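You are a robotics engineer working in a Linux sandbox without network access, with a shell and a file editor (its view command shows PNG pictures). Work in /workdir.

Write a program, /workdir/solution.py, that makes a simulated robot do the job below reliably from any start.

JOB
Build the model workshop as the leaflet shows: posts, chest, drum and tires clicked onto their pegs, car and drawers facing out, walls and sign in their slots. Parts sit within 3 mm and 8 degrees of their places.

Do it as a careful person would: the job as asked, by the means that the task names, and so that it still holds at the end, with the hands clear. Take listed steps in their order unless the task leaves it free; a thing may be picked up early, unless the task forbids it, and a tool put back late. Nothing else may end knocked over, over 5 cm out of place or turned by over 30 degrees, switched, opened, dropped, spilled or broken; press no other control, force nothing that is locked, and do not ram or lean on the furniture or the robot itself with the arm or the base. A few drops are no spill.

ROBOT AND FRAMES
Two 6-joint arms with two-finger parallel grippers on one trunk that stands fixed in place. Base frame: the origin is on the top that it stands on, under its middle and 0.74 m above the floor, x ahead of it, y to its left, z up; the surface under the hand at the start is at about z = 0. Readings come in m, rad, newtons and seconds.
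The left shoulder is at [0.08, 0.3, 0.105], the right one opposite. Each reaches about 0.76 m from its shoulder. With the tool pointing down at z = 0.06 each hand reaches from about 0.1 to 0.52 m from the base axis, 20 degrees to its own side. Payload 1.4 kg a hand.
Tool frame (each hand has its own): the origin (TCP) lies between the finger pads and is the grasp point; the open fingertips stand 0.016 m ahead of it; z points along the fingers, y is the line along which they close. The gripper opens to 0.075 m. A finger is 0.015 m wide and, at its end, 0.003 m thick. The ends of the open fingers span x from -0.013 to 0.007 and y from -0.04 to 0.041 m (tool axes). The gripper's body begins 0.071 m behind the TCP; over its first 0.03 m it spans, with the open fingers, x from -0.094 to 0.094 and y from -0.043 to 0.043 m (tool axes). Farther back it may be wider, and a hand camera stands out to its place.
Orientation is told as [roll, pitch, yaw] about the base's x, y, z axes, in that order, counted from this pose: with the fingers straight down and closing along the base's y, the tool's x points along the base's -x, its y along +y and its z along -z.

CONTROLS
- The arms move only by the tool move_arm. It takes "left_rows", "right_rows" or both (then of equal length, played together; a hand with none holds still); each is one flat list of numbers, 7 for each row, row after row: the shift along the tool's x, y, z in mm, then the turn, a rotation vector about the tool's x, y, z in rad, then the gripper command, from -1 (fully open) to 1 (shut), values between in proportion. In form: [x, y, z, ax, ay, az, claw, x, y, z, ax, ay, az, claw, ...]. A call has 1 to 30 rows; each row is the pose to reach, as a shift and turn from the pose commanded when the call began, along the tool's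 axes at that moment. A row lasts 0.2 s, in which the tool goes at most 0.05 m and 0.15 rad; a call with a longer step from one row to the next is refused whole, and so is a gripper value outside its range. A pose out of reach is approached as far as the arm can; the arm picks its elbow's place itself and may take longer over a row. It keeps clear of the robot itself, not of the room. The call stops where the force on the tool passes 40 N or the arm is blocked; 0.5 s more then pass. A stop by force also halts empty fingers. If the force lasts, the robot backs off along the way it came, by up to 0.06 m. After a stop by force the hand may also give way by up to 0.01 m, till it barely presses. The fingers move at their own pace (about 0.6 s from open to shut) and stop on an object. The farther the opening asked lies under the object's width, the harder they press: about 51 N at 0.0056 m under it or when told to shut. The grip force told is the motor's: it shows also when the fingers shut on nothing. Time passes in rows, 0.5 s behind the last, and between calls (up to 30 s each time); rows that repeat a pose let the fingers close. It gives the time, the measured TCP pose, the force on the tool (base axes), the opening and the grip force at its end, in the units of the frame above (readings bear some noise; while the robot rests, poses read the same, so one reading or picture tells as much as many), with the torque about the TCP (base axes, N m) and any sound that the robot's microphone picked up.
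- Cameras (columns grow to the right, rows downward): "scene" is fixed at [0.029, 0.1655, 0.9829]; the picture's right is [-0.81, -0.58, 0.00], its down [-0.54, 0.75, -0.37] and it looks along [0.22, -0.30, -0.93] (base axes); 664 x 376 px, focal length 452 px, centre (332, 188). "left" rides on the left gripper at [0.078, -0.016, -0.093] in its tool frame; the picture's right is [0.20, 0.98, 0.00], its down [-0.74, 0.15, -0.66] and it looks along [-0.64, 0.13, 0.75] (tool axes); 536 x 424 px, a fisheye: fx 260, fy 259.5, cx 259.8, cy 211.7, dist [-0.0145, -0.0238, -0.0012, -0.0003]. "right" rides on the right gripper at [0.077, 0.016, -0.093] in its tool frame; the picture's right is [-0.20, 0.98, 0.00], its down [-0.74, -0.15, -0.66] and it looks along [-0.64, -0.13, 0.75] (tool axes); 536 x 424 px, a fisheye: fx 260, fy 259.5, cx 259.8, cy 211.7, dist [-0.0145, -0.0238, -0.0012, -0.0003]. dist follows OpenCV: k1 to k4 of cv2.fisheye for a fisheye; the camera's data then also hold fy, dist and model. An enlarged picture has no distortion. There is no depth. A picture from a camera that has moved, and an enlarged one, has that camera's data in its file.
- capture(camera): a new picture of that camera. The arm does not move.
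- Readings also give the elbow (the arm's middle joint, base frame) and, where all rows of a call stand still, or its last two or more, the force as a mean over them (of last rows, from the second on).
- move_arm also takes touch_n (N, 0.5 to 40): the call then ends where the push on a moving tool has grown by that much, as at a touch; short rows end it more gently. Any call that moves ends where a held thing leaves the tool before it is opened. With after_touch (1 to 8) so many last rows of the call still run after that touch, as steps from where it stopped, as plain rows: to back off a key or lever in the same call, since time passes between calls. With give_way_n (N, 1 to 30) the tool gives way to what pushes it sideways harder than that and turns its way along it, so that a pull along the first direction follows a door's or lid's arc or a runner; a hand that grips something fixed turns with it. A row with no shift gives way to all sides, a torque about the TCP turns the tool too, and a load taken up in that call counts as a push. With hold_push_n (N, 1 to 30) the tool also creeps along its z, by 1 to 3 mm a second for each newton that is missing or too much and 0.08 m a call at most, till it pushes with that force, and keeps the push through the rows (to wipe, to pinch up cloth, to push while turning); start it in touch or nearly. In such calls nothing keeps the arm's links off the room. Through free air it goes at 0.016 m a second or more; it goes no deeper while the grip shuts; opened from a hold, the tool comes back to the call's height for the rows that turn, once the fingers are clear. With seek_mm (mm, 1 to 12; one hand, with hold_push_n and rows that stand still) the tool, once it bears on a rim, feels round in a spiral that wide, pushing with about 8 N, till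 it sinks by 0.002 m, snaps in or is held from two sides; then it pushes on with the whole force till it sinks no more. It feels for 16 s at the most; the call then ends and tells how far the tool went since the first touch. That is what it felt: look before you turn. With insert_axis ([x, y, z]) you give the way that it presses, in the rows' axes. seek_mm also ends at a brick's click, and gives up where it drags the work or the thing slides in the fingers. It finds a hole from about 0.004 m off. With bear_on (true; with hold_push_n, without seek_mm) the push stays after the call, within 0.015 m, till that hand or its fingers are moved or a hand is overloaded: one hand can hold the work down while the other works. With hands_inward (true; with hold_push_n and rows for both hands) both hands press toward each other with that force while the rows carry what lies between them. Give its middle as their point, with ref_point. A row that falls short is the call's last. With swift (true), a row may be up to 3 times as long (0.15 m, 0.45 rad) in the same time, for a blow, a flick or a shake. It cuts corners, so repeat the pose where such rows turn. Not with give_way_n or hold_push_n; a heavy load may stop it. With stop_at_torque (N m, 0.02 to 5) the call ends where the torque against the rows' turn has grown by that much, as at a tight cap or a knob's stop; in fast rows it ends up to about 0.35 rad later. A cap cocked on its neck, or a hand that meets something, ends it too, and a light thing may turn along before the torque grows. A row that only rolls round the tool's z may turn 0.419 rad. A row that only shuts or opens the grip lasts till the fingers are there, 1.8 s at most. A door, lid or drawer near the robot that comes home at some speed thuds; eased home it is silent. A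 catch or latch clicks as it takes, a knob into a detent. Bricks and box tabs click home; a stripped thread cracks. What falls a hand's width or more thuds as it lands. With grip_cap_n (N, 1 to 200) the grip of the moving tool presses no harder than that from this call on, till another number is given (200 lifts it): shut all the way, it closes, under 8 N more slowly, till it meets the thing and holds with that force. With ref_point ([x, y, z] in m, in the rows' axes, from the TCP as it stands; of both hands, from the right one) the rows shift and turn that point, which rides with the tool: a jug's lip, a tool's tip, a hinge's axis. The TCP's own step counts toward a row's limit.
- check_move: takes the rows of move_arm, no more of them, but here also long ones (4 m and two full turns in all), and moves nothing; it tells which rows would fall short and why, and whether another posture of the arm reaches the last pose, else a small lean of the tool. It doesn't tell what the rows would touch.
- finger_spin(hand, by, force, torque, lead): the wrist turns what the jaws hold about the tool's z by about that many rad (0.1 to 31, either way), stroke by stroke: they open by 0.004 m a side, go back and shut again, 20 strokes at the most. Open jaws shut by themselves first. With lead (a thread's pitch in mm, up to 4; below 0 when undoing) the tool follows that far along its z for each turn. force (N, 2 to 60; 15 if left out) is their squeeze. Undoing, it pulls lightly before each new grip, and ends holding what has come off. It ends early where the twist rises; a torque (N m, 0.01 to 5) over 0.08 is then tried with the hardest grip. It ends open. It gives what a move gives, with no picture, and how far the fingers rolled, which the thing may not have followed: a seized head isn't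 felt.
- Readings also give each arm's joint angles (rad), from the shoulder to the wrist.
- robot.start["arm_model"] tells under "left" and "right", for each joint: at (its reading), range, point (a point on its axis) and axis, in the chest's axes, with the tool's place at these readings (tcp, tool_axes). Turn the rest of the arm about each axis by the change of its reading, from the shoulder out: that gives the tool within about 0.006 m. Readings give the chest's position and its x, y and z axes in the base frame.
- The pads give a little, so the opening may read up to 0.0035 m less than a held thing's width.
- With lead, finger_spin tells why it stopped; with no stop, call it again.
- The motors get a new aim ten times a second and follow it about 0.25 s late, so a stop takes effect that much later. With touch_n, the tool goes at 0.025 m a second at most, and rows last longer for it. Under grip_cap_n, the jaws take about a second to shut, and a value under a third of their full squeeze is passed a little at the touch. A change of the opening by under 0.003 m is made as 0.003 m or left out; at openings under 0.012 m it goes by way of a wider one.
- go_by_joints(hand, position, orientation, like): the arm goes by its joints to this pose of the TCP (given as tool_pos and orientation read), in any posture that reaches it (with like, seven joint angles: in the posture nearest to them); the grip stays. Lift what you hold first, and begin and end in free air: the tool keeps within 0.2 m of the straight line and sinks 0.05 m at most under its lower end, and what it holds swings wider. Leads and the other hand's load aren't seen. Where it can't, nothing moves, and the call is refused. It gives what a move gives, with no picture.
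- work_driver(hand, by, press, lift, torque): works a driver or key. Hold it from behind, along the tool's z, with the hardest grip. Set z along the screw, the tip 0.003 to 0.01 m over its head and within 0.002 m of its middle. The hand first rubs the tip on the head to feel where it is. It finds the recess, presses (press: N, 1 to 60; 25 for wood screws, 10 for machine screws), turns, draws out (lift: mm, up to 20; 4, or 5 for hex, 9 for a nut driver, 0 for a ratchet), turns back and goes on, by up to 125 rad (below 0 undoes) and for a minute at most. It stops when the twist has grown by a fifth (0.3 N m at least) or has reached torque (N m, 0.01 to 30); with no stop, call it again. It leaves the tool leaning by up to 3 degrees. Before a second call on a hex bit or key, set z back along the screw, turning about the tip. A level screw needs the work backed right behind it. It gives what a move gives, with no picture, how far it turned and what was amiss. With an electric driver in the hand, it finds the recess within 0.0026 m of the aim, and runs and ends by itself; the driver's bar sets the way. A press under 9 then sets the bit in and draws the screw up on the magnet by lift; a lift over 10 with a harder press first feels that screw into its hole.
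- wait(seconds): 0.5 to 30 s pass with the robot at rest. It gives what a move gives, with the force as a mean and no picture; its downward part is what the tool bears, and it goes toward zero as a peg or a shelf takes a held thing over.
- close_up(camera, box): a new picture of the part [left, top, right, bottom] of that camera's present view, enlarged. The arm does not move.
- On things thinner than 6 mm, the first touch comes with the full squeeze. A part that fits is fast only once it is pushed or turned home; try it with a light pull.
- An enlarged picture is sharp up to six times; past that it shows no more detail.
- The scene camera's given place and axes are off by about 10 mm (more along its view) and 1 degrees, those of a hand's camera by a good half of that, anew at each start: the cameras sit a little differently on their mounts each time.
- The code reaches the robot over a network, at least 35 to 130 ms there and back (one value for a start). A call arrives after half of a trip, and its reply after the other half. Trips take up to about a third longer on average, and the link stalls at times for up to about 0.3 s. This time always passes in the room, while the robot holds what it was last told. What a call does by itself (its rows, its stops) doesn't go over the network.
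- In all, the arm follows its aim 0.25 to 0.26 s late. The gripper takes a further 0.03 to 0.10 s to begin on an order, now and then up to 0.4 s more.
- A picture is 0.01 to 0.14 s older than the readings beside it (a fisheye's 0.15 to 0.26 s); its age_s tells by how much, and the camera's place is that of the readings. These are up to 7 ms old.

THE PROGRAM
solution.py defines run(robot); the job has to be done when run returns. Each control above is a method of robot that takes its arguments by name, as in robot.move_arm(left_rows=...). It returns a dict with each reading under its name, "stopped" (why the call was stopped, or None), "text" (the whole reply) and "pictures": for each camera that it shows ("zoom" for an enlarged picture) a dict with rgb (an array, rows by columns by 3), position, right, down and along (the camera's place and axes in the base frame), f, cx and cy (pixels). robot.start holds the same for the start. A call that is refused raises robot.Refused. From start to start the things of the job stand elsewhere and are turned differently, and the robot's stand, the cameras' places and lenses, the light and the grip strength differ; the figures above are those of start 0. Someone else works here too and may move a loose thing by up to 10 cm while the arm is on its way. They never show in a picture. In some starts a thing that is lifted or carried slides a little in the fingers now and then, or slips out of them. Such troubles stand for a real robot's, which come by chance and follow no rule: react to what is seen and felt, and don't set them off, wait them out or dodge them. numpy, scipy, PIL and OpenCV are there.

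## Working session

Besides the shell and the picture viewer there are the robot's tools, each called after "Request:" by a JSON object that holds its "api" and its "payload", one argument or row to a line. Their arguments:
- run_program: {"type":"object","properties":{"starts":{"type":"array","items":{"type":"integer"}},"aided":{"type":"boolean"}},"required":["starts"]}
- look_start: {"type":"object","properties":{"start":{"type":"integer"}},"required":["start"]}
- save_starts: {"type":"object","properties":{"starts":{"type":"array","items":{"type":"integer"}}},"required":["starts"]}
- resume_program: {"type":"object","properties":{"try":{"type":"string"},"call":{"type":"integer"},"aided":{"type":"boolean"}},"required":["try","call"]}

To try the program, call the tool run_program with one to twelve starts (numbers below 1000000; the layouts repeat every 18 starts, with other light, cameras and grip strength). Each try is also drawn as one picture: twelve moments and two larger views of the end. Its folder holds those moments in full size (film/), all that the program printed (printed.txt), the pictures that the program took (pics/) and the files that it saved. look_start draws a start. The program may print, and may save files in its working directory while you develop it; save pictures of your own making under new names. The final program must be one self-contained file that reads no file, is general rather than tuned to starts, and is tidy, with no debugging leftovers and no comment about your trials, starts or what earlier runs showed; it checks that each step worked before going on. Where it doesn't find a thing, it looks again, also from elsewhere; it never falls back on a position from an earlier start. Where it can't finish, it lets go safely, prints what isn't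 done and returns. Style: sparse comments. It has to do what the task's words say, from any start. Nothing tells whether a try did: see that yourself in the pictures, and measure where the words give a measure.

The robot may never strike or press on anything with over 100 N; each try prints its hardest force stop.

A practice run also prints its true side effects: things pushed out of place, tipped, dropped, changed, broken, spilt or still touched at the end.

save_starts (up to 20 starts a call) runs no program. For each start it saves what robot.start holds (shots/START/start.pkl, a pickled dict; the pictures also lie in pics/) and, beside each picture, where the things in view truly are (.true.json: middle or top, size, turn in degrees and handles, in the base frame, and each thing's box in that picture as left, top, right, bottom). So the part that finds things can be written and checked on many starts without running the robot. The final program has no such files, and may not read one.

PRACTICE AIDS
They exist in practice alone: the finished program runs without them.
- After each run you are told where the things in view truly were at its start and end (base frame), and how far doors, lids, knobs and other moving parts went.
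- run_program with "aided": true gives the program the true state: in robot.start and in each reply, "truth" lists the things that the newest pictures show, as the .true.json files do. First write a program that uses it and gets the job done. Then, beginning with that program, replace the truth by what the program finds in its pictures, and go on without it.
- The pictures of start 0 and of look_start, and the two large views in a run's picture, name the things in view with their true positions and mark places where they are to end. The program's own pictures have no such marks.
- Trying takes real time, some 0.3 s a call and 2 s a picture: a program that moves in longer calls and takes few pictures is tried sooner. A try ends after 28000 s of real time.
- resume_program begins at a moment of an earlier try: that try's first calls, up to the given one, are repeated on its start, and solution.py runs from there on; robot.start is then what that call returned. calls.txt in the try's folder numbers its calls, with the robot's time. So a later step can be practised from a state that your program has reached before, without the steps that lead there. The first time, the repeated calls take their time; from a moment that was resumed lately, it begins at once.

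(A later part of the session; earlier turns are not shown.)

```bash
cd /workdir && cat src/d_parts.py
```

```text
# ---------------------------------------------------------------- the kit (mm; z up, the open side toward -y)

BOTH = (-1, 1)
UPRIGHT, ON_SIDE, UPSIDE_DOWN = np.eye(3), about(1, np.pi / 2), about(0, np.pi)
ON_FACE, ON_BACK = about(0, np.pi / 2), about(0, -np.pi / 2)
LEANS = np.arange(0, 360, 6) * DEG
STRIPE = 13.97


class Kind:
    """What is known of a part beforehand.

    bulk: boxes that cover it. rests: the ways in which it can lie. order: its symmetry about z (0 if round).
    pinches: where it can be held, as point, closing axis, width, depth past the point, and cost.
    sink: how far it goes down into its seat. foot: x and z of the outermost places that must fit.
    slack: how far beside, above and askew of its seat it may seem when it is let go."""

    def __init__(self, name, shape, bulk, pinches=(), rests=(UPRIGHT,), order=1, colour=None, sink=8, foot=(0, 0),
                 slack=(1.8, 3.3, 4)):
        self.name, self.shape, self.rests, self.order, self.colour = name, shape, rests, order, colour
        self.sink, self.rise, self.slack = sink * MM, max(sink + 9, 22) * MM, np.multiply(slack, [MM, MM, DEG])
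        self.feet = np.array([(s * foot[0], 0, foot[1]) for s in BOTH]) * MM
        self.blocks = [Block(*extents) for extents in bulk]
        self.skin = np.vstack([b.skin(0.014) for b in self.blocks])
        self.sagged = np.vstack([self.skin] + [self.skin[self.skin[:, 2] < -5 * MM] - 0.016 * EZ])
        self.turns = pose(about(2, np.arange(order or 24) * 2 * np.pi / (order or 24)))
        grasps, self.widths, self.costs = [], [], []
        for (point, axis, width, depth, cost), sign in itertools.product(pinches, BOTH):
            across = turn(np.cross(EY, axis) * np.pi / 2) @ pose(about(2, (sign < 0) * np.pi) @ about(1, LEANS))
            G = shift(*np.multiply(point, MM)) @ across @ shift(-MM, 0, (depth - 16) * MM)
            balls = np.vstack([hand_balls(hand, (width + 1.6) * MM) for hand in HANDS])
            gap = np.min([s.gap(apply_all(G, balls[:, :3])) for s in shape.solids], 0) - 1.4 * balls[:, 3]
            grasps.append(G)
            self.widths.append(width * MM)
            self.costs.append(np.where(gap.min(1) > 0, cost, np.inf))
        self.grasps, self.widths, self.costs = np.array(grasps), np.array(self.widths), np.array(self.costs)

    def resting(self, R, xy, level=TABLE):
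        """The pose in which it lies on a level, turned by R, with its middle over xy."""
        low = (self.shape.points @ np.swapaxes(R, -1, -2))[..., 2].min(-1)
        p = np.asarray(xy)[..., :2] - (R @ self.shape.centre)[..., :2]
        return pose(R, np.concatenate([p, np.broadcast_to(level - low, p.shape[:-1])[..., None]], -1))

    def levelled(self, T):
        """The nearest turn in which it can rest."""
        ups = (np.array(self.rests)[:, 2] @ self.turns[:, :3, :3]).reshape(-1, 3)
        return swing(T[:3, :3] @ ups[(ups @ T[2, :3]).argmax()], EZ) @ T[:3, :3]


def hole(r, z, facing, at=(0, 0)):
    return patch(ring(r, z, at, 16), facing, "dark")


def on_faces(x, z, cue, sides=range(4), y=2.5, faces=BOTH, weight=1.0):
    """Sides of a rectangle (bottom, right, top, left) that is drawn on a plate's faces."""
    corners = rect(x, z, 0)[:, [0, 2, 1]]
    return [patch(corners + s * y * EY, s * EY, cue, weight)[k] for s in faces for k in sides]


def slab_kind():
    marks = patch(rect(100.1, (68.36, 73.63), 0), EZ, "dark")
    for s in BOTH:
        marks += patch(rect((s * 107.37, s * 112.6), 56.1, 0), EZ, "dark")
    for x, y in (((-98.2, -96.4), (-67, 57)), ((21.4, 23.2), (-67, 57)), ((-97, 22), (55.9, 57.7)),
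                 ((-97, 22), (-68.1, -66.3))):
        marks += [m for m in patch(rect(x, y, 0), EZ, "paint", 0.7) if norm(m[1] - m[0]) > 0.01]
    for x in -104.8 + STRIPE * np.arange(15):
        marks += patch([(x, -78, 0), (x + 7.2, -78, 0), (x + 13.9, -71.4, 0), (x + 6.7, -71.4, 0)], EZ, "paint", 0.7)
    return Kind("slab", Shape([box(120, 80, (-16.5, 0), "any")], marks, 0.8), [(120, 80, (-17, 0))])


def post_kind():
    solids = [lathe([(9.45, 0), (9.45, 8)], "yellow"), lathe([(6.95, 8), (6.95, 22.9), (5.8, 24)], "yellow"),
              lathe([(2.96, 24), (2.96, 42.8), (1.9, 44)], "any")]
    pinches = [((0, 0, 17.5), EY, 14, 6, 0), ((0, 0, 20), EY, 14, 5.5, 0.2), ((0, 0, 22), EZ, 44, 4, 4)]
    bulk = [(9.5, 9.5, (0, 8.3)), (7, 7, (8.3, 24)), (3, 3, (24, 44))]
    return Kind("post", Shape(solids, hole(3.1, 0, -EZ)), bulk, pinches, (UPRIGHT, about(1, 99 * DEG)), 0, "yellow")


def drum_kind():
    solids = [lathe([(7.8, 0), (7.8, 21.6)], "orange"), lathe([(8.2, 21.6), (8.2, 22.8)], "orange")]
    solids += [lathe([(7.7, z - 0.6), (8.2, z), (7.7, z + 0.6)], "any") for z in (8, 15.3)]
    pinches = [((0, 0, 15), EY, 16, 6, 0), ((0, 0, 11.4), EZ, 22.8, 5, 1)]
    return Kind("drum", Shape(solids, hole(3.05, 0, -EZ)), [(8, 8, (0, 23))], pinches,
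                (UPRIGHT, ON_SIDE, UPSIDE_DOWN), 0, "orange")


def tires_kind():
    solids = [lathe([(8.6, 0), (9.55, 0.95), (9.55, 21.2), (8.6, 22.2)], "sooty")]
    marks = hole(5, 22.2, EZ) + patch(ring(4.1, 22.2, n=16), EZ, "light") + hole(3.05, 0, -EZ)
    pinches = [((0, 0, 14), EY, 19, 6, 0), ((0, 0, 11.1), EZ, 22.2, 5, 1)]
    return Kind("tires", Shape(solids, marks), [(9.5, 9.5, (0, 22))], pinches,
                (UPRIGHT, ON_SIDE, UPSIDE_DOWN), 0, "rubber")


def chest_kind():
    marks = hole(2.05, 0, -EZ, (-10, 0)) + hole(2.05, 0, -EZ, (10, 0)) + lacking(patch(rect(16, 7, 28), EZ, "red", 0.5))
    marks += on_faces(16, (5.4, 6.8), "any", (0, 2), 8, weight=0.4)
    faces = [box(17, 6.9, (6.8, 26.9)), box(15.9, 8, (6.8, 26.9)), box(15.9, 6.9, (5.7, 28))]
    solids = [Solid(np.vstack([f.points for f in faces]) / MM, "red"), box(16.9, 7.9, (0, 5.4), "red"),
              box(16, 7, (28, 28.4), "any"), box(14, (-8.6, 0), (6.4, 25.6))]
    pinches = [((0, 0, 19), EY, 16, 7, 0), ((0, 0, 18), EX, 34, 5.5, 0.2), ((0, 0, 14), EZ, 28.4, 5.5, 0.4)]
    rests = (UPRIGHT, ON_FACE, ON_BACK, UPSIDE_DOWN, ON_SIDE, ON_SIDE.T)
    return Kind("chest", Shape(solids, marks, 0), [(17, 8, (0, 28))], pinches, rests, 1, "red", foot=(10, 0))


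def deck_kind():
    solids, marks = [box(24.7, 58, (0, 8.7), "any"), box(11, 56, (8.6, 8.8), "blue")], []
    for s in BOTH:
        solids += [box((s * 24.5, s * 51), 8, (0, 8.5), "blue"), box((s * 22.6, s * 24.9), 58, (8.7, 11), "yellow"),
                   box(22.4, (s * 56, s * 58), (8.7, 14.5), "yellow")]
        marks += hole(3.5, 8.5, EZ, (s * 43, 0)) + hole(3.5, 0, -EZ, (s * 43, 0))
    pinches = [((0, s * y, 7), EX, 49.6, 5, cost) for s in BOTH for y, cost in ((18, 0), (32, 0.8))]
    bulk = [(25, 58, (0, 11)), (51, 8, (0, 9))] + [(23, (s * 55, s * 58), (0, 15)) for s in BOTH]
    return Kind("deck", Shape(solids, marks), bulk, pinches, order=2, colour="blue", sink=20, foot=(43, 0),
                slack=(1.5, 1.5, 1.5))


def car_kind():
    def mirrored(points):
        return [(s * x, y, z) for x, y, z in points for s in BOTH]

    body = [(16.8, -52.5, 8.5), (16.8, -52.5, 13.5), (4, -52.5, 15), (19.2, -37.5, 5), (19.2, -37.5, 17),
            (18.2, -45.5, 5.5), (17.9, -46.5, 16.5), (4, -47.5, 18.3), (4, -19.5, 19.7), (18.9, -19.5, 18),
            (19.2, 36.5, 5), (19.2, 36.5, 17.7), (4, 36.5, 19.7), (17.2, 52.5, 7.8), (17.2, 52.5, 15.2),
            (4, 52.5, 16.7), (18.2, 46.5, 5.5), (4, 47.5, 19)]
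    cabin = [(16.7, -18.5, 18.2), (16.7, 35.5, 18.2), (14.2, -5, 28), (14.2, 19.5, 28)]
    solids = [Solid(mirrored(body), "green"), Solid(mirrored(cabin)), box(19, 35, (0, 4))]
    marks = []
    for s in BOTH:
        stripe = [(s, -19.5, 20.4), (s, -48.4, 18.5), (s * 4.5, -48.4, 18.5), (s * 4.5, -19.5, 20.4)]
        window = [(s * 17.2, -16.6, 18.9), (s * 17, 33.3, 18.9), (s * 14.9, 18.2, 27.4), (s * 14.9, -3.3, 27.7)]
        marks += patch(stripe, EZ, "light") + lacking(patch(window, unit(s * EX + 0.3 * EZ), "green"))
    for low, high in (((15.6, -16, 20), (14, -4.7, 28.1)), ((15.2, 33.8, 19.2), (12.6, 20.4, 28.1))):
        a, b, c, d = mirrored([low, high])
        marks += lacking(patch([a, b, d, c], unit(np.sign(low[1]) * EY + 1.3 * EZ), "green"))
    pinches = [((0, y, 14), EX, 38.5, 5.5, abs(y) / 40) for y in (0, -16, 16)]
    return Kind("car", Shape(solids, marks, 0), [(20, 52.5, (0, 20)), (17, (-18, 35), (20, 29))], pinches,
                colour="green", slack=(1.3, 3.5, 4))


def plate_pinches(points, depth, lever):
    return [((s * x, 0, z), EY, 5, depth, (x / lever) ** 2) for x, z in points for s in BOTH if x or s > 0]


def brickwork(half, heights, *openings):
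    """Points on a wall's bricks; the openings are spans of |x| and z."""
    grid = itertools.product(np.linspace(4 - half, half - 4, half // 5), np.linspace(*heights, 13)[1::2])
    points = [(x, 0, z) for x, z in grid if not any(a < abs(x) < b and c < z < d for a, b, c, d in openings)]
    return np.array(points) * MM


def long_wall_kind():
    marks = on_faces(34, (0, 62), "any", (1, 2, 3))
    for s in BOTH:
        marks += on_faces((s * 51.4, s * 97), (33.2, 63.6), "light")
        marks += on_faces((s * 34, s * 112.5), (20.35, 23.2), "light", (0, 2))
    shape = Shape([box(112.5, 2.5, (0, 80), "any"), box(99.5, 2.3, (-9.5, 0))], marks)
    pinches = plate_pinches(((0, 54), (25, 54), (50, 54), (75, 56), (98, 62)), 12, 55)
    return Kind("long wall", shape, [(112.5, 2.5, (-9.5, 80))], pinches, order=2, sink=9.5, foot=(99.5, -9.5),
                slack=(3, 4.5, 1.5))


def side_wall_kind():
    solids = [box(68, 2.5, (0, 67.8), "any"), box(55, 2.3, (-9.5, 0))]
    for end, notch, lead in ((-68, -56.75, -59.75), (68, -51.3, -48.3)):
        outline = ((end, 67.8), (end, 80), (lead, 80), (notch, 77), (notch, 67.8))
        solids.append(Solid([(x, s * 2.6, z) for x, z in outline for s in BOTH], "light"))
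    marks = on_faces(27.4, (27.65, 54.4), "light") + on_faces(68, (17.2, 19.7), "light", (0, 2))
    pinches = plate_pinches(((0, 54), (18, 54), (36, 54), (55, 58), (55, 20)), 12, 45)
    return Kind("side wall", Shape(solids, marks, 0), [(68, 2.5, (-9.5, 80))], pinches, sink=9.5, foot=(55, -9.5),
                slack=(3, 4.5, 2))


def sign_kind():
    solids = [box(117, 2.3, (0, 27.6), "any")] + [box((s * 117, s * 122), 5.8, (0, 27.75), "any") for s in BOTH]
    bulk = [(117, 2.5, (0, 28))] + [((s * 117, s * 122), 6, (0, 28)) for s in BOTH]
    pinches = plate_pinches(((0, 20), (25, 20), (50, 20), (80, 20)), 7, 50)
    pinches += [((x, 0, 13.8), EZ, 27.6, 4, 4 + (x / 30) ** 2) for x in (0, -30, 30, -60, 60)]
    return Kind("sign", Shape(solids), bulk, pinches, (UPRIGHT, ON_FACE, UPSIDE_DOWN), 2, "navy", sink=12,
                foot=(110, 0), slack=(2, 4.6, 4))


# The sign's lettering, in cells of 1.5 by 2 mm from x = -87.5 and z = 21.5.
LETTERING = np.float32([[c == "#" for c in row] for row in """
...#####...#.....#...#####..#######...####....##.....#........#####......##....#######.....##......#####....######.
..#######..#....##..#######.#######.########..###...###......#######....####...########...####....#######..#######.
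.##........#....##..##........###...##....##..###..####.....##.........#####...###..###...#####..###.......###.....
.##........#....##...#####.....##...##....###.####.####.....##...###...##.###..########..###.##..##...####.#######.
.##........#....##......###....#....##....##..######.##.....##...###...######..#######...######..###..####.######..
..##...##..##...##..#....##....#....##....##..#..###.##.....###...##..#######..##...##...#######..##...###.###.....
...#####....#####...######.....#.....######...#...#..#.......#######..##....##.##....##.##....##..#######...#######
""".split()])

SLAB, POST, DRUM, TIRES, CHEST = slab_kind(), post_kind(), drum_kind(), tires_kind(), chest_kind()
DECK, CAR, LONG_WALL, SIDE_WALL, SIGN = deck_kind(), car_kind(), long_wall_kind(), side_wall_kind(), sign_kind()
PEGGED, WALLS, PLATES = (POST, DRUM, TIRES, CHEST), (LONG_WALL, SIDE_WALL), (LONG_WALL, SIDE_WALL, SIGN)
WITH_PLAY = (CAR, SIGN)
# Each plate's colour, points that have it, and the size of its top edge, if that has it too, as a share of its face.
PAINT = {LONG_WALL: ("brick", brickwork(112, (23, 80), (-1, 34, 0, 62), (51, 97, 33, 64)), 0),
         SIDE_WALL: ("brick", brickwork(68, (20, 68), (-1, 27, 28, 54)), 0),
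         SIGN: ("navy", brickwork(119, (0, 30), (-1, 88, 6, 20)), 0.25)}


def seat(x, y, z=0, yaw=0):
    return pose(about(2, yaw * DEG), np.array([x, y, z]) * MM)


# The leaflet's steps: each part with its place on the slab.
STEPS = [(POST, seat(-81, 2)), (POST, seat(5, 2)), (DECK, seat(-38, 2, 24)), (CAR, seat(-38, 2, 32.7)),
         (CHEST, seat(62, 48)), (TIRES, seat(52, -44)), (DRUM, seat(82, 0)), (LONG_WALL, seat(0, 71)),
         (SIDE_WALL, seat(-110, 0, 0, 90)), (SIDE_WALL, seat(110, 0, 0, 90)), (SIGN, seat(0, -54, 68))]
```

```bash
cd /workdir && cat src/j_hands.py
```

```text
# ---------------------------------------------------------------- handling the parts

def flush(local):
    """A plate's pose in the tool's frame, laid flat between the pads."""
    local = pose(swing(local[:3, 1], EY * local[1, 1])) @ local
    return shift(0, -local[1, 3], 0) @ local


def by_faces(arm):
    """Whether the arm holds a plate by its faces."""
    return arm.held.kind.widths[arm.index[0]] < 6 * MM


class Worker(Finder):
    def look_at(self, arm, thing, known_height=False):
        """Fits a part that stands free, from where the arm is."""
        view = self.zoom(arm, thing.middle, thing.kind.shape.radius + 6 * MM)
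        if known_height:
            found = self.refit(thing.kind, thing.T, spread((3, 3, 0.3), (0.5, 0.5, 2)), view, thing)
        elif thing.kind in WALLS:
            found = self.fit_leaning(thing.kind, thing.T, view, thing, 2)
        elif thing.kind is SIGN or thing.parent is self.slab:
            found = self.refit(thing.kind, thing.T, spread((3, 3, 2), 1.5 if thing.kind is SIGN else 3), view, thing)
        else:
            found = self.fit_resting(thing.kind, thing.T, view, thing)
            if thing.kind is CHEST and drawers(view, found.T, self.screens(view, thing)) < -70:
                found.T = found.T @ turn(EZ * np.pi)
        SHOW(view, found, "look " + thing.kind.name, dd(delta(thing.T, found.T)))
        return found

    def above(self, T, opening, level):
        """The tool's pose, raised till the fingertips clear the level."""
        low = apply(T, hand_balls("right", opening)[:2 * len(FINGER), :3])[:, 2].min()
        return lifted(T, max(level + 2 * MM - low, 0))

    def roomy(self, arm, T, thing, snug):
        """The widest opening for which there is room at this pose."""
        q, blocks = arm.inverse(T)[None], self.scenery(thing)
        wide = [w for w in np.minimum([snug + 0.02, snug + 0.008], OPEN) if arm.gaps(q, w, blocks=blocks)[0] > 5 * MM]
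        return max(wide, default=snug)

    def shut(self, arm, thing, index):
        kind, grasp = thing.kind, thing.kind.grasps[index]
        off = inv(arm.T) @ thing.T @ grasp
        arm.grip(0, 5, grip_cap_n=25 if kind is TIRES else 200)
        LOG("shut", round(arm.width / MM, 1), dd(delta(np.eye(4), off)))
        if not (-9.5 if kind is TIRES else -3) * MM < arm.width - kind.widths[index[0]] < 3 * MM:
            thing.shun(index, 1)
            arm.grip(min(max(arm.width, kind.widths[index[0]]) + 2 * CLEAR, OPEN))
            thing.astray = thing.parent not in self.arms
            raise Trouble(f"the grip on the {kind.name} is amiss")
        arm.held, arm.index = thing, index
        thing.parent, thing.seat, thing.share, thing.suspect = arm, None, 1, False
        thing.local = pose(about(1, rotvec(off)[1]), off[:3, 3] * [1, 0, 1]) @ inv(grasp)

    def take(self, thing, move):
        arm, kind = move.arm, thing.kind
        grasp, snug = kind.grasps[move.index], kind.widths[move.index[0]] + 2 * CLEAR
        thing.put(move.start, thing.parent)
        rise = rise_of(kind, thing.T)
        hover = drawn_up(thing.T @ grasp, rise)
        self.park(self.other(arm))
        arm.opening = self.roomy(arm, hover, thing, snug)
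        arm.travel(arm.inverse(hover))
        found = self.look_at(arm, thing)
        if found.share < 0.4:
            thing.shun(move.index, 0.5)
            self.lose(thing)
        thing.put(found.T, thing.parent)
        if differ(kind, move.start, found.T, 7, 29):
            raise Trouble(f"the {kind.name} has shifted")
        self.watch_slab(arm, thing.middle)
        T = self.above(thing.T @ grasp, snug, self.level(thing.middle, kind))
        arm.opening = snug
        arm.slide(drawn_up(T, 0.8 * rise), rest=2)
        arm.settle(drawn_up(T, 0.8 * rise), tolerance=2 * MM, tries=2)
        stopped = arm.slide(drawn_up(T, 2 * MM), 0.008, touch_n=20)["stopped"]
        if not stopped:
            arm.settle(T)
        if stopped or arm.T[2, 3] - T[2, 3] > 4 * MM:
            thing.shun(move.index, 1)
            self.distrust(T[:3, 3])
            raise Trouble(f"the hand does not get down to the {kind.name}")
        self.shut(arm, thing, move.index)
        arm.slide(lifted(arm.T, rise), 0.008)

    def fit_held(self, arm, drops, turns, mm, deg):
        """Fits the held part, supposing that it has slid down or turned in the fingers by these amounts."""
        thing, kind = arm.held, arm.held.kind
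        play, points = 0.3 if by_faces(arm) else 1, kind.shape.points
        points = apply(thing.T, points + unit(points - kind.shape.centre) * 4 * mm * MM)
        view, fits = arm.view(np.vstack([points, points - 0.7 * max(drops) * MM * EZ])), []
        for drop, angle in itertools.product(drops, turns):
            T = lifted(arm.T @ turn(EY * angle * DEG) @ thing.local, -drop * MM)
            T = shift(*(arm.T[:3, 1] * arm.T[2, 1] * drop * MM)) @ T
            cov = about_point(spread((mm, 0.5 * play, mm), (play, deg, play)), T, arm.T[:3, 3], arm.T[:3, :3])
            found = self.refit(kind, T, cov, view, thing, 1.5 + mm)
            off = delta(thing.T, found.T)
            fits.append((found.evidence - 5 * np.log1p(off @ inv(cov) @ off / 5), found))
        found = max(fits, key=lambda f: f[0])[1]
        SHOW(view, found, "gauge " + kind.name, dd(delta(np.eye(4), inv(arm.T) @ found.T @ inv(thing.local))), len(fits))
        return found

    def gauge(self, arm):
        """Measures how the part sits in the fingers; the search widens if it fits worse than before."""
        thing, kind, found = arm.held, arm.held.kind, Fit(None)
        drops = (0, 7, 14, 21, 28) if kind in WALLS else (0, 7)
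        if by_faces(arm):
            thing.local = flush(thing.local)
        if thing.share < 1:
            found = self.fit_held(arm, [0], [0], 1.5, 4)
        if found.share < max(thing.share - 0.08, 0.5):
            found = self.fit_held(arm, drops, (0, -5, 5) if kind in PLATES else [0], 2, 4)
        if found.share < 0.5:
            found = self.fit_held(arm, drops[::2], (0, -12, 12, -24, 24), 4, 12)
        if found.share < 0.4:
            return
        thing.put(found.T, arm)
        thing.share = found.share
        if by_faces(arm):
            # Its face is seen edge-on, so its lean is known better from the pads.
            top = shift(0, 0, kind.shape.hi[2])
            thing.local = thing.local @ top @ turn(EX * thing.local[1, 2] / thing.local[1, 1]) @ inv(top)
        i = arm.index[0]
        likeness = (kind.grasps[i, :, :3, :3] * thing.local[:3, :3].T).sum((1, 2))
        arm.index = i, (likeness - kind.costs[i]).argmax()

    def witness(self, arm, target):
        """Measures the held part against the slab with the other hand's camera."""
        thing, other = arm.held, self.other(arm)
        view = other.view(np.vstack([apply(thing.T, thing.kind.shape.points), target + ring(0.07, 0)]))
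        slab = self.fit_slab(view)
        if slab.share < 0.6 or slab.count < 90:
            return False
        view.T = self.slab.T @ inv(slab.T) @ view.T
        mm, deg = ((2.5, 0.6, 2.5), (0.7, 2, 0.7)) if thing.kind in PLATES else ((0.8, 0.4, 0.8), 1.5)
        cov = about_point(spread(mm, deg), thing.T, arm.T[:3, 3], arm.T[:3, :3])
        found = self.refit(thing.kind, thing.T, cov, view, thing, 3)
        SHOW(view, found, "witness " + thing.kind.name, dd(delta(np.eye(4), inv(thing.T) @ found.T)))
        if found.share > 0.45:
            off = delta(np.eye(4), inv(thing.T) @ found.T) * ([1, 0, 1, 0, 1, 0] if thing.kind in PLATES else 1)
            thing.local = thing.local @ nudge(np.eye(4), off)
        return found.share > 0.45

    def post_witness(self, arm, target):
        """Brings the other camera to where it sees the held part from the side."""
        thing, other = arm.held, self.other(arm)
        own = unit((arm.T @ arm.mount)[:3, 3] - target)
        telling = thing.T[:3, 1] if thing.kind in PLATES else unit(np.cross(own, EZ))

        def cost(E, Q):
            d = unit(E[:, :3, 3] - target)
            fresh = 3 * (other.effort(Q) < 0.25) + 0.05 * other.effort(Q)
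            return 3 * np.abs(d[:, 2] - 0.68) - 1.5 * np.abs(d @ telling) + 4 * norm(E[:, :3, 3] - target) + fresh
        other.opening = OPEN
        for along in (0, 0.5, -0.5, 0.9, -0.9):
            place = target + along * thing.kind.feet[0, 0] * thing.T[:3, 0]
            if other.reach_any(other.vantages(place, (0.15, 0.32), cost, 3, 0.028, thing)):
                return True
        return False

    def let_go(self, arm, rise, parent=None):
        thing, T = arm.held, arm.T
        thing.put(thing.T, parent)
        arm.held = None
        arm.grip(self.roomy(arm, T, thing, thing.kind.widths[arm.index[0]] + 2 * CLEAR))
        LOG("opened", dd(delta(T, arm.T)), arm.force)
        arm.slide(lifted(T, rise), 0.008)

    def set_down(self, thing, move):
        arm, kind = move.arm, thing.kind
        slant = inv(kind.grasps[move.index]) @ kind.grasps[move.release]
        rise = rise_of(kind, move.goal)
        self.park(self.other(arm))
        arm.travel(arm.inverse(lifted(move.goal @ inv(thing.local) @ slant, rise)))
        self.gauge(arm)
        T, level = move.goal @ inv(thing.local) @ slant, self.level(move.goal[:3, 3], kind)
        T = lifted(T, level - apply(T @ thing.local, kind.shape.points)[:, 2].min())
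        T = self.above(T, arm.width + 2 * CLEAR, level)
        self.watch_slab(arm, T[:3, 3])
        self.approach(arm, lifted(T, 0.016))
        arm.settle(lifted(T, 0.016), tolerance=(0.7 if kind in WALLS else 2) * MM)
        arm.slide(lifted(T, 0.012 if kind in WALLS else MM), 0.002, 2, touch_n=7)
        arm.press(*((5, 16) if kind in WALLS else (3, 5)))
        self.rub(arm, lambda: kind not in WALLS or arm.T[2, 3] - T[2, 3] < 3.5 * MM)
        LOG("down", dd(delta(T, arm.T)), arm.force)
        if arm.T[2, 3] - T[2, 3] > 6.5 * MM:
            arm.slide(lifted(T, rise), 0.008)
            self.distrust(T[:3, 3])
            raise Trouble(f"the {kind.name} does not come down where it should")
        self.let_go(arm, rise)
        thing.put(move.goal)
        found = self.look_at(arm, thing)
        if found.share < 0.5 or thing.suspect:
            self.lose(thing, "may not stand as it was put")
        thing.put(found.T)

    def rub(self, arm, entered):
        """Rubs a wall to and fro over its slot, or a part round and round on its pegs, unless it has entered."""
        phase = np.linspace(0, np.pi, 29)[:, None]
        paths = [np.sin(4 * phase) * way for way in (4.5 * EY, 6 * EX)]
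        if arm.held.kind not in WALLS:
            paths = [3.5 * np.sin(phase) * (np.sin(6 * phase) * EX + np.cos(6 * phase) * EY)]
        for path in paths:
            if not entered():
                arm.press(3, sways=path @ arm.held.T[:3, :3].T * MM)
                LOG("rubbed")

    def approach(self, arm, T):
        """Takes the held part straight to the pose, unless it has slid so far that the hand no longer fits there."""
        q = arm.inverse(T)
        if arm.room(q) < 0 or arm.gaps(q[None], arm.width)[0] < -MM:
            raise Trouble(f"the {arm.held.kind.name} sits badly in the fingers")
        arm.slide(T, 0.006)

    def hand_over(self, thing, move):
        giver, taker, kind = move.arm, self.other(move.arm), thing.kind
        grasp = kind.grasps[move.release]
        self.park(taker)
        giver.travel(giver.inverse(move.goal @ inv(thing.local)))
        self.gauge(giver)
        taker.opening = kind.widths[move.release[0]] + 0.025
        taker.travel(taker.inverse(thing.T @ grasp @ BACK_OFF))
        for back, mm in ((0.025, 5), (0.005, 2)):
            view = taker.view(apply(thing.T, kind.shape.points))
            cov = about_point(spread(mm, mm / 4), thing.T, (thing.T @ grasp)[:3, 3])
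            found = self.refit(kind, thing.T, cov, view, thing, mm)
            SHOW(view, found, "meet", dd(delta(thing.T @ grasp, found.T @ grasp)))
            if found.share > 0.45:
                thing.put(found.T, giver)
            taker.slide(thing.T @ grasp @ shift(0, 0, -back), 0.008)
        taker.settle(thing.T @ grasp)
        self.shut(taker, thing, move.release)
        LOG("both", giver.force, taker.force)
        giver.held = None
        giver.grip(giver.width + 0.02)
        giver.slide(giver.T @ BACK_OFF)

    def aim(self, thing, seat, height, aside=0.0):
        return self.slab.T @ shift(0, -aside, height) @ seat @ inv(thing.local)

    def miss(self, thing, seat):
        """How far the part's feet are beside the seat and above it, and how much it is askew."""
        off = inv(self.slab.T @ seat) @ thing.T
        feet = apply(off, thing.kind.feet) - thing.kind.feet
        LOG("   miss", (feet / MM).round(2).ravel(), (rotvec(off) / DEG).round(2), getattr(thing.parent, "force", ""))
        height = feet[:, 2].mean() if thing.kind is SIGN else feet[:, 2].max()
        return norm(feet[:, :2]).max(), height, norm(rotvec(off)[:3 if thing.kind.order else 2])

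    def measure(self, arm, seat, witnessed):
        target = apply(self.slab.T, seat[:3, 3])
        self.gauge(arm)
        if not self.check_slab(arm, None if arm.held.kind in PLATES else target):
            self.lose(self.slab)
        return witnessed and self.witness(arm, target)

    def line_up(self, arm, seat, wary):
        """Brings the held part just over its seat; if wary, the other camera watches too."""
        thing, kind, witnessed = arm.held, arm.held.kind, False
        for k in range(6):
            if wary and not witnessed and k in (1, 2):
                witnessed = self.watching or self.post_witness(arm, apply(self.slab.T, seat[:3, 3]) + 0.02 * EZ)
            witnessed = self.measure(arm, seat, witnessed)
            self.watching = witnessed if k else self.watching
            if self.miss(thing, seat)[0] < (0.4 + 0.1 * k) * MM * (2 if kind in WITH_PLAY else 1) and k > 1:
                break
            T = self.aim(thing, seat, kind.sink + (1.5 if k else 4) * MM, 4 * MM * (kind is SIDE_WALL and not k))
            self.approach(arm, T)
            arm.settle(T, apply(thing.local, kind.feet), (0.45 if k else 1.2) * MM, 8)

    def lower(self, arm, seat, feel):
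        """Bears down lightly, feeling for the opening if need be, and tells whether the part has entered it."""
        thing, kind = arm.held, arm.held.kind

        def entered(depth):
            return self.clicked or self.miss(thing, seat)[1] < kind.sink - depth * MM
        arm.press(3 if kind is CAR else 5, 12)
        LOG("light")
        self.rub(arm, lambda: kind in WITH_PLAY or entered(6 if kind in WALLS else 5))
        if feel and kind not in WITH_PLAY and not entered(5):
            arm.press(8, seek_mm=6)
            LOG("sought")
        return entered(4)

    def ease(self, arm, seat):
        """Takes the strain out of a part that has entered its seat, and tells whether it is all the way down."""
        thing, kind = arm.held, arm.held.kind
        for k in range(3):
            if k or kind not in WITH_PLAY:
                T = self.aim(thing, seat, (1.5 if kind is CAR else 0.3) * MM)
                if kind is SIGN:
                    T = shift(*(self.slab.T @ seat - thing.T)[:2, 3], MM) @ arm.T
                arm.slide(T, 0.003)
                arm.settle(T, tries=2)
            self.measure(arm, seat, self.watching)
            LOG("eased")
            beside, height, askew = self.miss(thing, seat)
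            if self.clicked or (np.array([beside, height, askew]) < kind.slack).all():
                return True
            if height > kind.sink - 3 * MM or beside > 4 * MM:
                break
        return False

    def sink(self, arm, seat, feel):
        """Lowers the part into its seat and tells whether it went home."""
        self.clicked = False
        if not (self.lower(arm, seat, feel) and (self.clicked or self.ease(arm, seat))):
            return False
        if arm.held.kind not in PEGGED:
            return True
        for force in (14, 22, 30, 30):
            arm.press(force)
            LOG("pushed", force, self.clicked, arm.force)
            if self.clicked:
                break
        arm.press(2)
        return self.clicked

    def insert(self, thing, move):
        arm, kind = move.arm, thing.kind
        seat, self.watching = inv(self.slab.T) @ move.goal, False
        self.park(self.other(arm))
        arm.travel(arm.inverse(self.aim(thing, seat, rise_of(kind, move.goal), 8 * MM * (kind is SIDE_WALL))))
        for attempt in range(6):
            self.line_up(arm, seat, attempt in (2, 3, 4))
            if self.sink(arm, seat, attempt % 2 and (attempt > 1 or kind not in WALLS)):
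                LOG("HOME", kind.name, attempt)
                self.park(self.other(arm))
                return self.let_go(arm, kind.rise + 5 * MM, self.slab)
            LOG("MISSED", kind.name, attempt)
            lowest = (apply(thing.T, kind.feet) - apply(self.slab.T @ seat, kind.feet))[:, 2].min()
            arm.slide(lifted(arm.T, kind.sink + 5 * MM - lowest), 0.006)
        thing.shun(arm.index, 2)
        thing.mishaps, thing.suspect = thing.mishaps + 4, True
        raise Trouble(f"the {kind.name} does not go into its place")

    def inspect(self, thing, seat, arm):
        """Tells whether a part that was let go sits in its seat; in doubt, it is looked at from other sides."""
        kind, seen, offs, missing = thing.kind, [], [], self.slab
        thing.put(self.slab.T @ seat, self.slab)

        def cost(d):
            return 4 * np.abs(d[:, 2] - 0.85) + 0.5 * d @ self.slab.T[:3, 1] - (cdist(d, seen).min(1) if seen else 0)
        for k in range(4):
            if k or arm is None or kind is SIGN:
                arm = self.visit(thing.middle, (0.18, 0.28), cost, arm, thing)
            if arm is None:
                break
            seen.append(unit((arm.T @ arm.mount)[:3, 3] - thing.middle))
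            if not self.check_slab(arm):
                continue
            found, missing = self.look_at(arm, thing, kind in WITH_PLAY), thing
            if found.share < 0.45 - 0.05 * k:
                continue
            offs.append(delta(seat, inv(self.slab.T) @ found.T))
            distance, angle = apart(kind, seat, nudge(seat, np.median(offs, 0) if kind in WITH_PLAY else offs[-1]))
            LOG("inspected", kind.name, round(distance / MM, 1), round(angle / DEG, 1), dd(offs[-1]))
            limit = 1.5 + 0.15 * k if kind in WITH_PLAY else 2.1 + 0.2 * k
            if distance < limit * MM and angle < (2.5 if kind in WALLS else 4) * DEG:
                return True
            if found.share < 0.45:
                offs.pop()
        if not offs:
            self.lose(missing)
        thing.local = nudge(seat, np.median(offs, 0))
        return False

    def adjust(self, thing, seat):
        """Sets a part right that is a little off in its seat, and returns the arm that did it."""
        kind, blocks = thing.kind, self.scenery(thing)
        costs = np.array([grasp_costs(arm, kind, (self.slab.T @ seat)[None], blocks)[0] for arm in self.arms])
        a, i, j = np.unravel_index(costs.argmin(), costs.shape)
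        if costs[a, i, j] == np.inf:
            raise Trouble(f"the {kind.name} is a little off, and out of reach")
        arm, grasp = self.arms[a], kind.grasps[i, j]
        off = apply(thing.local, kind.shape.centre) - apply(seat, kind.shape.centre)
        thing.local = seat if kind in WALLS else shift(*off[:2], 0) @ seat
        self.park(self.other(arm))
        arm.opening = 0.028 if kind in WALLS else self.roomy(arm, thing.T @ grasp, thing, kind.widths[i] + 2 * CLEAR)
        arm.travel(arm.inverse(lifted(thing.T @ grasp, kind.rise)))
        self.check_slab(arm)
        arm.slide(thing.T @ grasp, 0.008)
        arm.settle(thing.T @ grasp)
        if kind in WALLS:
            arm.grip(0, 7, grip_cap_n=10)  # a light pinch stands it upright
            arm.grip(0.02)
            arm.slide(lifted(arm.T, kind.rise), 0.008)
        else:
            self.shut(arm, thing, (i, j))
            arm.slide(lifted(arm.T, 2 * MM))
            arm.settle(self.aim(thing, seat, MM), thing.local[:3, 3], 0.45 * MM, 8)
            self.let_go(arm, kind.rise + 5 * MM, self.slab)
        LOG("adjusted", kind.name, (off / MM).round(1))
        return arm

    def confirm(self, thing, seat, arm=None):
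        """Counts a part as built in if it clicked or is seen in its seat."""
        for tries_left in (2, 1, 0):
            if thing.kind in PEGGED or self.inspect(thing, seat, arm):
                thing.put(self.slab.T @ seat, self.slab)
                thing.seat = seat
                return True
            if not tries_left or thing.kind is DECK or norm(thing.local[:3, 3] - seat[:3, 3]) > 4 * MM:
                break
            arm = self.adjust(thing, seat)
        thing.seat = None
        return False
```

```bash
cd /workdir && cat src/k_job.py && cat src/z_debug.py
```

```text
# ---------------------------------------------------------------- the job

NEEDS = {DECK: POST, CAR: DECK, SIGN: SIDE_WALL}


class Job(Worker):
    def guarded(self, action, *arguments):
        try:
            return action(*arguments)
        except (Trouble, self.robot.Refused) as trouble:
            LOG("TROUBLE", trouble)
            print(trouble)

    def take_stock(self):
        for arm in self.arms:
            arm.follow([arm.q, arm.q - [0, 0.25, 0, 0, 0, 0]])
        for arm in self.arms:
            self.calibrate(arm, 7)
        LOG("misfit", round(self.calibration.misfit), self.calibration.moves)
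        self.slab = Thing(SLAB, self.calibration.slab, False)
        views = self.survey(SURVEY)
        if not any(self.find_rack(self.survey(SURVEY[:3], slant) if slant else views[:3]) for slant in (0, 0.2, 0.3)):
            raise Trouble("the walls were not found")
        racked = [Thing(kind, self.rack @ slot) for kind, slot in zip(RACKED, RACK_SLOTS)]
        self.things = [self.slab] + racked + [Thing(kind) for kind in (DECK, CAR, CHEST, DRUM, POST, POST, TIRES)]
        for thing in self.things[1:]:
            for wall in racked[:3]:
                wall.astray = wall is thing
            self.guarded(self.find, thing, views)
        for arm in self.arms:
            self.guarded(self.sight_fingers, arm)
            self.guarded(self.watch_slab, arm, self.slab.middle)
            self.guarded(self.regain)
        return True

    def withdraw(self, arm):
        """Leaves tight quarters, straight up or back along the fingers."""
        if arm.gaps(arm.q[None], load=arm.load(), blocks=self.scenery(arm.held))[0] > (12 if arm.held else 8) * MM:
            return
        steps = np.arange(1, 9) * 5 * MM
        ways = [[lifted(arm.T, h) for h in steps], [arm.T @ shift(0, 0, -h) for h in steps]][:1 if arm.held else 2]
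        ways = [Q[arm.room(Q) > 0] for Q in arm.inverse(np.array(ways))]
        ways = [Q for Q in ways if len(Q)]
        if ways:
            arm.slide(arm.forward(max(ways, key=lambda Q: arm.gaps(Q, blocks=self.scenery(arm.held)).sum())[-1]), 0.008)

    def regain(self):
        """Frees the hands and looks for what has gone astray."""
        for arm in sorted(self.arms, key=lambda a: a.held is not None):
            self.withdraw(arm)
        if self.slab.astray:
            self.find_slab()
        for thing in [t for t in self.things if t.astray]:
            self.find(thing)

    def plan(self, thing, seat, *without):
        return Planner(self, thing, self.slab.T @ seat, self.scenery(thing, *without)).next_move()

    def coming(self, seat):
        """Where the parts of the steps before this seat's will stand."""
        before = itertools.takewhile(lambda step: step[1] is not seat, STEPS)
        return [b for kind, place in before for b in Thing(kind, self.slab.T @ place).blocks()]

    def plan_aside(self, thing, seat, keep_free=()):
        now = self.scenery(thing)
        return Planner(self, thing, self.slab.T @ seat, now + self.coming(seat) + list(keep_free)).next_move(now)

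    def bring(self, thing, seat, keep_free=None):
        """Brings the part to its seat or, given room to keep free, out of the way."""
        upset = False
        for _ in range(14):
            try:
                if upset:
                    self.regain()
                if thing not in self.things or thing.mishaps > 15:
                    break
                move = self.plan(thing, seat) if keep_free is None else self.plan_aside(thing, seat, keep_free)
                if move is None:
                    LOG("==== no plan", thing.kind.name)
                    break
                LOG("====", thing.kind.name, move.arm.hand, move.end, round(move.cost, 1), move.index, move.release, "tilt", round(np.arccos(-(move.goal @ thing.kind.grasps[move.release])[2, 2]) / DEG))
                if move.arm.held is None:
                    self.take(thing, move)
                {"seat": self.insert, "spot": self.set_down, "hand": self.hand_over}[move.end](thing, move)
                if keep_free is not None:
                    return True
                if move.end == "seat" and self.confirm(thing, seat, move.arm):
                    return True
                upset = False
            except (Trouble, self.robot.Refused) as trouble:
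                LOG("TROUBLE", trouble)
                print(trouble)
                thing.mishaps, upset = thing.mishaps + 1, True
        self.empty_hands()
        return False

    def empty_hands(self):
        """Puts down what is still held: at a free spot, or else right below."""
        for arm in self.arms:
            try:
                if arm.held:
                    self.withdraw(arm)
                    move = self.plan_aside(arm.held, self.open_seat(arm.held.kind))
                    if move:
                        self.set_down(arm.held, move)
            except Trouble as trouble:
                print(trouble)
            if arm.held:
                low = apply(arm.held.T, arm.held.kind.shape.points)[:, 2].min()
                arm.slide(lifted(arm.T, self.level(arm.held.middle) - low), 0.005, touch_n=8)
                arm.held.astray = True
                self.let_go(arm, 0.03)
            self.withdraw(arm)

    def loose(self, kind=None):
        return [t for t in self.things[1:] if t.seat is None and kind in (None, t.kind)]

    def open_steps(self):
        return [(kind, seat) for kind, seat in STEPS if not any(t.seat is seat for t in self.things)]

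    def open_seat(self, kind):
        return next(seat for other, seat in self.open_steps() if other is kind)

    def clear_around(self, thing, seat):
        """Moves aside a loose part that keeps the hand from this one."""
        for other in sorted(self.loose(), key=lambda t: norm(t.middle - thing.middle))[1:4]:
            if other.kind not in WALLS and self.plan(thing, seat, other):
                if self.bring(other, self.open_seat(other.kind), [Block(60, 60, (0, 6), shift(*thing.middle[:2], 0))]):
                    return True
        return False

    def keep_in_reach(self):
        """Moves the loose parts that the model would cut off before their turn."""
        for thing in [t for t in self.loose() if t.kind not in WALLS]:
            seat = self.open_seat(thing.kind)
            later = self.scenery(*self.loose()) + self.coming(seat)
            if not Planner(self, thing, self.slab.T @ seat, later).next_move():
                self.bring(thing, seat, [])

    def try_step(self, kind, seat):
        """One go at a step; tells whether there is no use in another."""
        self.regain()
        moves = [(self.plan(thing, seat), thing) for thing in self.loose(kind)]
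        if any(move for move, _ in moves):
            return self.bring(min(moves, key=lambda m: m[0].cost if m[0] else np.inf)[1], seat)
        LOG("==== stuck", kind.name)
        return not any(self.clear_around(thing, seat) for thing in self.loose(kind))

    def do_step(self, kind, seat):
        if not self.loose(kind):
            self.things.append(Thing(kind))
        for _ in range(3):
            if self.guarded(self.try_step, kind, seat):
                break

    def review(self, redo):
        """Looks over the parts that are not clicked fast; those of the given kinds are put back if they have moved."""
        for thing in [t for t in self.things if t.seat is not None and t.kind in (CAR, *PLATES)]:
            seat = thing.seat
            self.guarded(self.regain)
            self.guarded(self.confirm, thing, seat)
            if thing.seat is None and thing.kind in redo:
                self.do_step(thing.kind, seat)

    def build(self):
        for kind, seat in self.open_steps():
            if kind in (LONG_WALL, SIGN):
                self.review((CAR, *WALLS))
            if kind in (DECK, LONG_WALL):
                self.guarded(self.keep_in_reach)
            if all(other is not NEEDS.get(kind) for other, _ in self.open_steps()):
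                self.do_step(kind, seat)
        self.review([SIGN])

    def finish(self):
        """Has another go at the steps that were left open."""
        if self.open_steps():
            self.build()

    def leave(self):
        if self.rack is not None:
            self.empty_hands()
        for arm in self.arms:
            self.park(arm)


def run(robot):
    job = Job(robot)
    if job.guarded(job.take_stock):
        job.guarded(job.build)
        job.guarded(job.finish)
    job.guarded(job.leave)
    left = [kind.name for kind, _ in job.open_steps()]
    print("not done: " + ", ".join(left) if left else "the workshop is built")


# ---- debugging layer (development only)
import pickle as _pk, time as _tm, traceback as _tb
np.set_printoptions(precision=3, suppress=True, linewidth=200, legacy='1.25')
def dd(d): return np.r_[d[:3]*1000,d[3:]/DEG].round(2)
def _strip(r):
    r=dict(r);r['pictures']={k:{a:b for a,b in p.items() if a!='rgb'} for k,p in (r.get('pictures') or {}).items()};return r
class Rec:
    def __init__(s,robot):
        s._r=robot;s.start=robot.start;s.Refused=robot.Refused;s.n=0;s.clock=0;s.truth=robot.start.get('truth')
        s._f=not isinstance(robot.__class__.__dict__.get('replay'),int);s._all=[];s._lines=[];s._put('start',{},robot.start)
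    def _put(s,name,k,r):
        s._all.append((name,k,_strip(r)))
        if len(s._all)%300==0: s.save()
    def save(s):
        if s._f:
            with open('rec.pkl','wb') as f: _pk.dump(s._all,f)
            with open('log.txt','w') as f: f.write('\n'.join(s._lines)+'\n')
    def __getattr__(s,name):
        def f(**k):
            r=getattr(s._r,name)(**k);s.n+=1;s.clock=r.get('clock',s.clock);s._put(name,k,r);s.last=r
            if r.get('truth'): s.truth=r['truth']
            if r.get('stopped'): LOG('STOP',r['stopped'][:90])
            if r.get('heard'): LOG('SOUND',r['heard'])
            return r
        return f
REC=[None]
def LOG(*a):
    r=REC[0];t=' '.join([f'[{r.n} {r.clock:.0f}s]']+[str(x) for x in a]);r._lines.append(t)
    if not r._f: print(t)
def overlay(v,f=(),txt=None,sc=1):
    im=(np.clip(v.rgb,0,1)[:,:,::-1]*255).astype(np.uint8).copy()
    if sc!=1: im=cv2.resize(im,None,fx=sc,fy=sc,interpolation=cv2.INTER_CUBIC)
    for ff in (f if isinstance(f,(list,tuple)) else [f]):
      for c in ff.contours:
        if c.view is v and hasattr(c,'backed'):
            for u,b in zip(v.project(apply(ff.T,c.local)),c.backed):
                cv2.circle(im,(int(u[0]*sc),int(u[1]*sc)),1,(0,255,0) if b>0.5 else (255,0,255),-1)
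    if txt: cv2.putText(im,txt,(3,40),0,0.6,(255,255,0),2)
    return im
def SHOW(v,f,name,*a):
    r=REC[0];LOG(name,f'share {f.share:.2f} n {f.count:.0f}',*a)
    if r._f: cv2.imwrite(f'o{r.n:04d}_{name}.jpg',overlay(v,f,f'{r.n} {name} {f.share:.2f}'),[1,85])
CASES=[]
_refit=Finder.refit
def _spy(s,kind,T,cov,view,thing=None,mm=4,mean=None,starts=()):
    f=_refit(s,kind,T,cov,view,thing,mm,mean,starts)
    CASES.append(dict(n=REC[0].n,kind=kind.name,T=T,cov=cov,mm=mm,mean=mean,found=f.T,share=f.share,cam=view.T,mount=view.arm.mount,width=view.width,
        others=[(t.kind.name,t.T) for t in s.things if t is not thing and t is not s.slab and not t.astray]))
    return f
Finder.refit=_spy
_save=Rec.save
def _save2(s):
    _save(s)
    if s._f: _pk.dump(CASES,open('cases.pkl','wb'))
Rec.save=_save2
_run=run
def run(robot):
    REC[0]=robot=Rec(robot);t0=_tm.time()
    try: _run(robot)
    except Exception: LOG(_tb.format_exc());print(_tb.format_exc()[-600:])
    finally:
        LOG('real',round(_tm.time()-t0));robot.capture(camera='scene');robot.save()
SNAPS={}
_view=Arm.view
def _spyview(s,*a,**k):
    v=_view(s,*a,**k);c=s.cell
    SNAPS[REC[0].n]=dict(T=v.T,q=v.q,hand=s.hand,rack=c.rack,arms=[dict(offsets=a.offsets,drift=a.drift,mount=a.mount,reading=a.reading,width=a.width,opening=a.opening,index=a.index) for a in c.arms],
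        things=[(t.kind.name,t.local,None if t.parent is None else 'slab' if t.parent is c.slab else t.parent.hand,t.astray,t.seat) for t in c.things],slab=c.slab and c.slab.T)
    return v
Arm.view=_spyview
_save3=Rec.save
def _save4(s):
    _save3(s)
    if s._f: _pk.dump(SNAPS,open('snaps.pkl','wb'))
Rec.save=_save4
```

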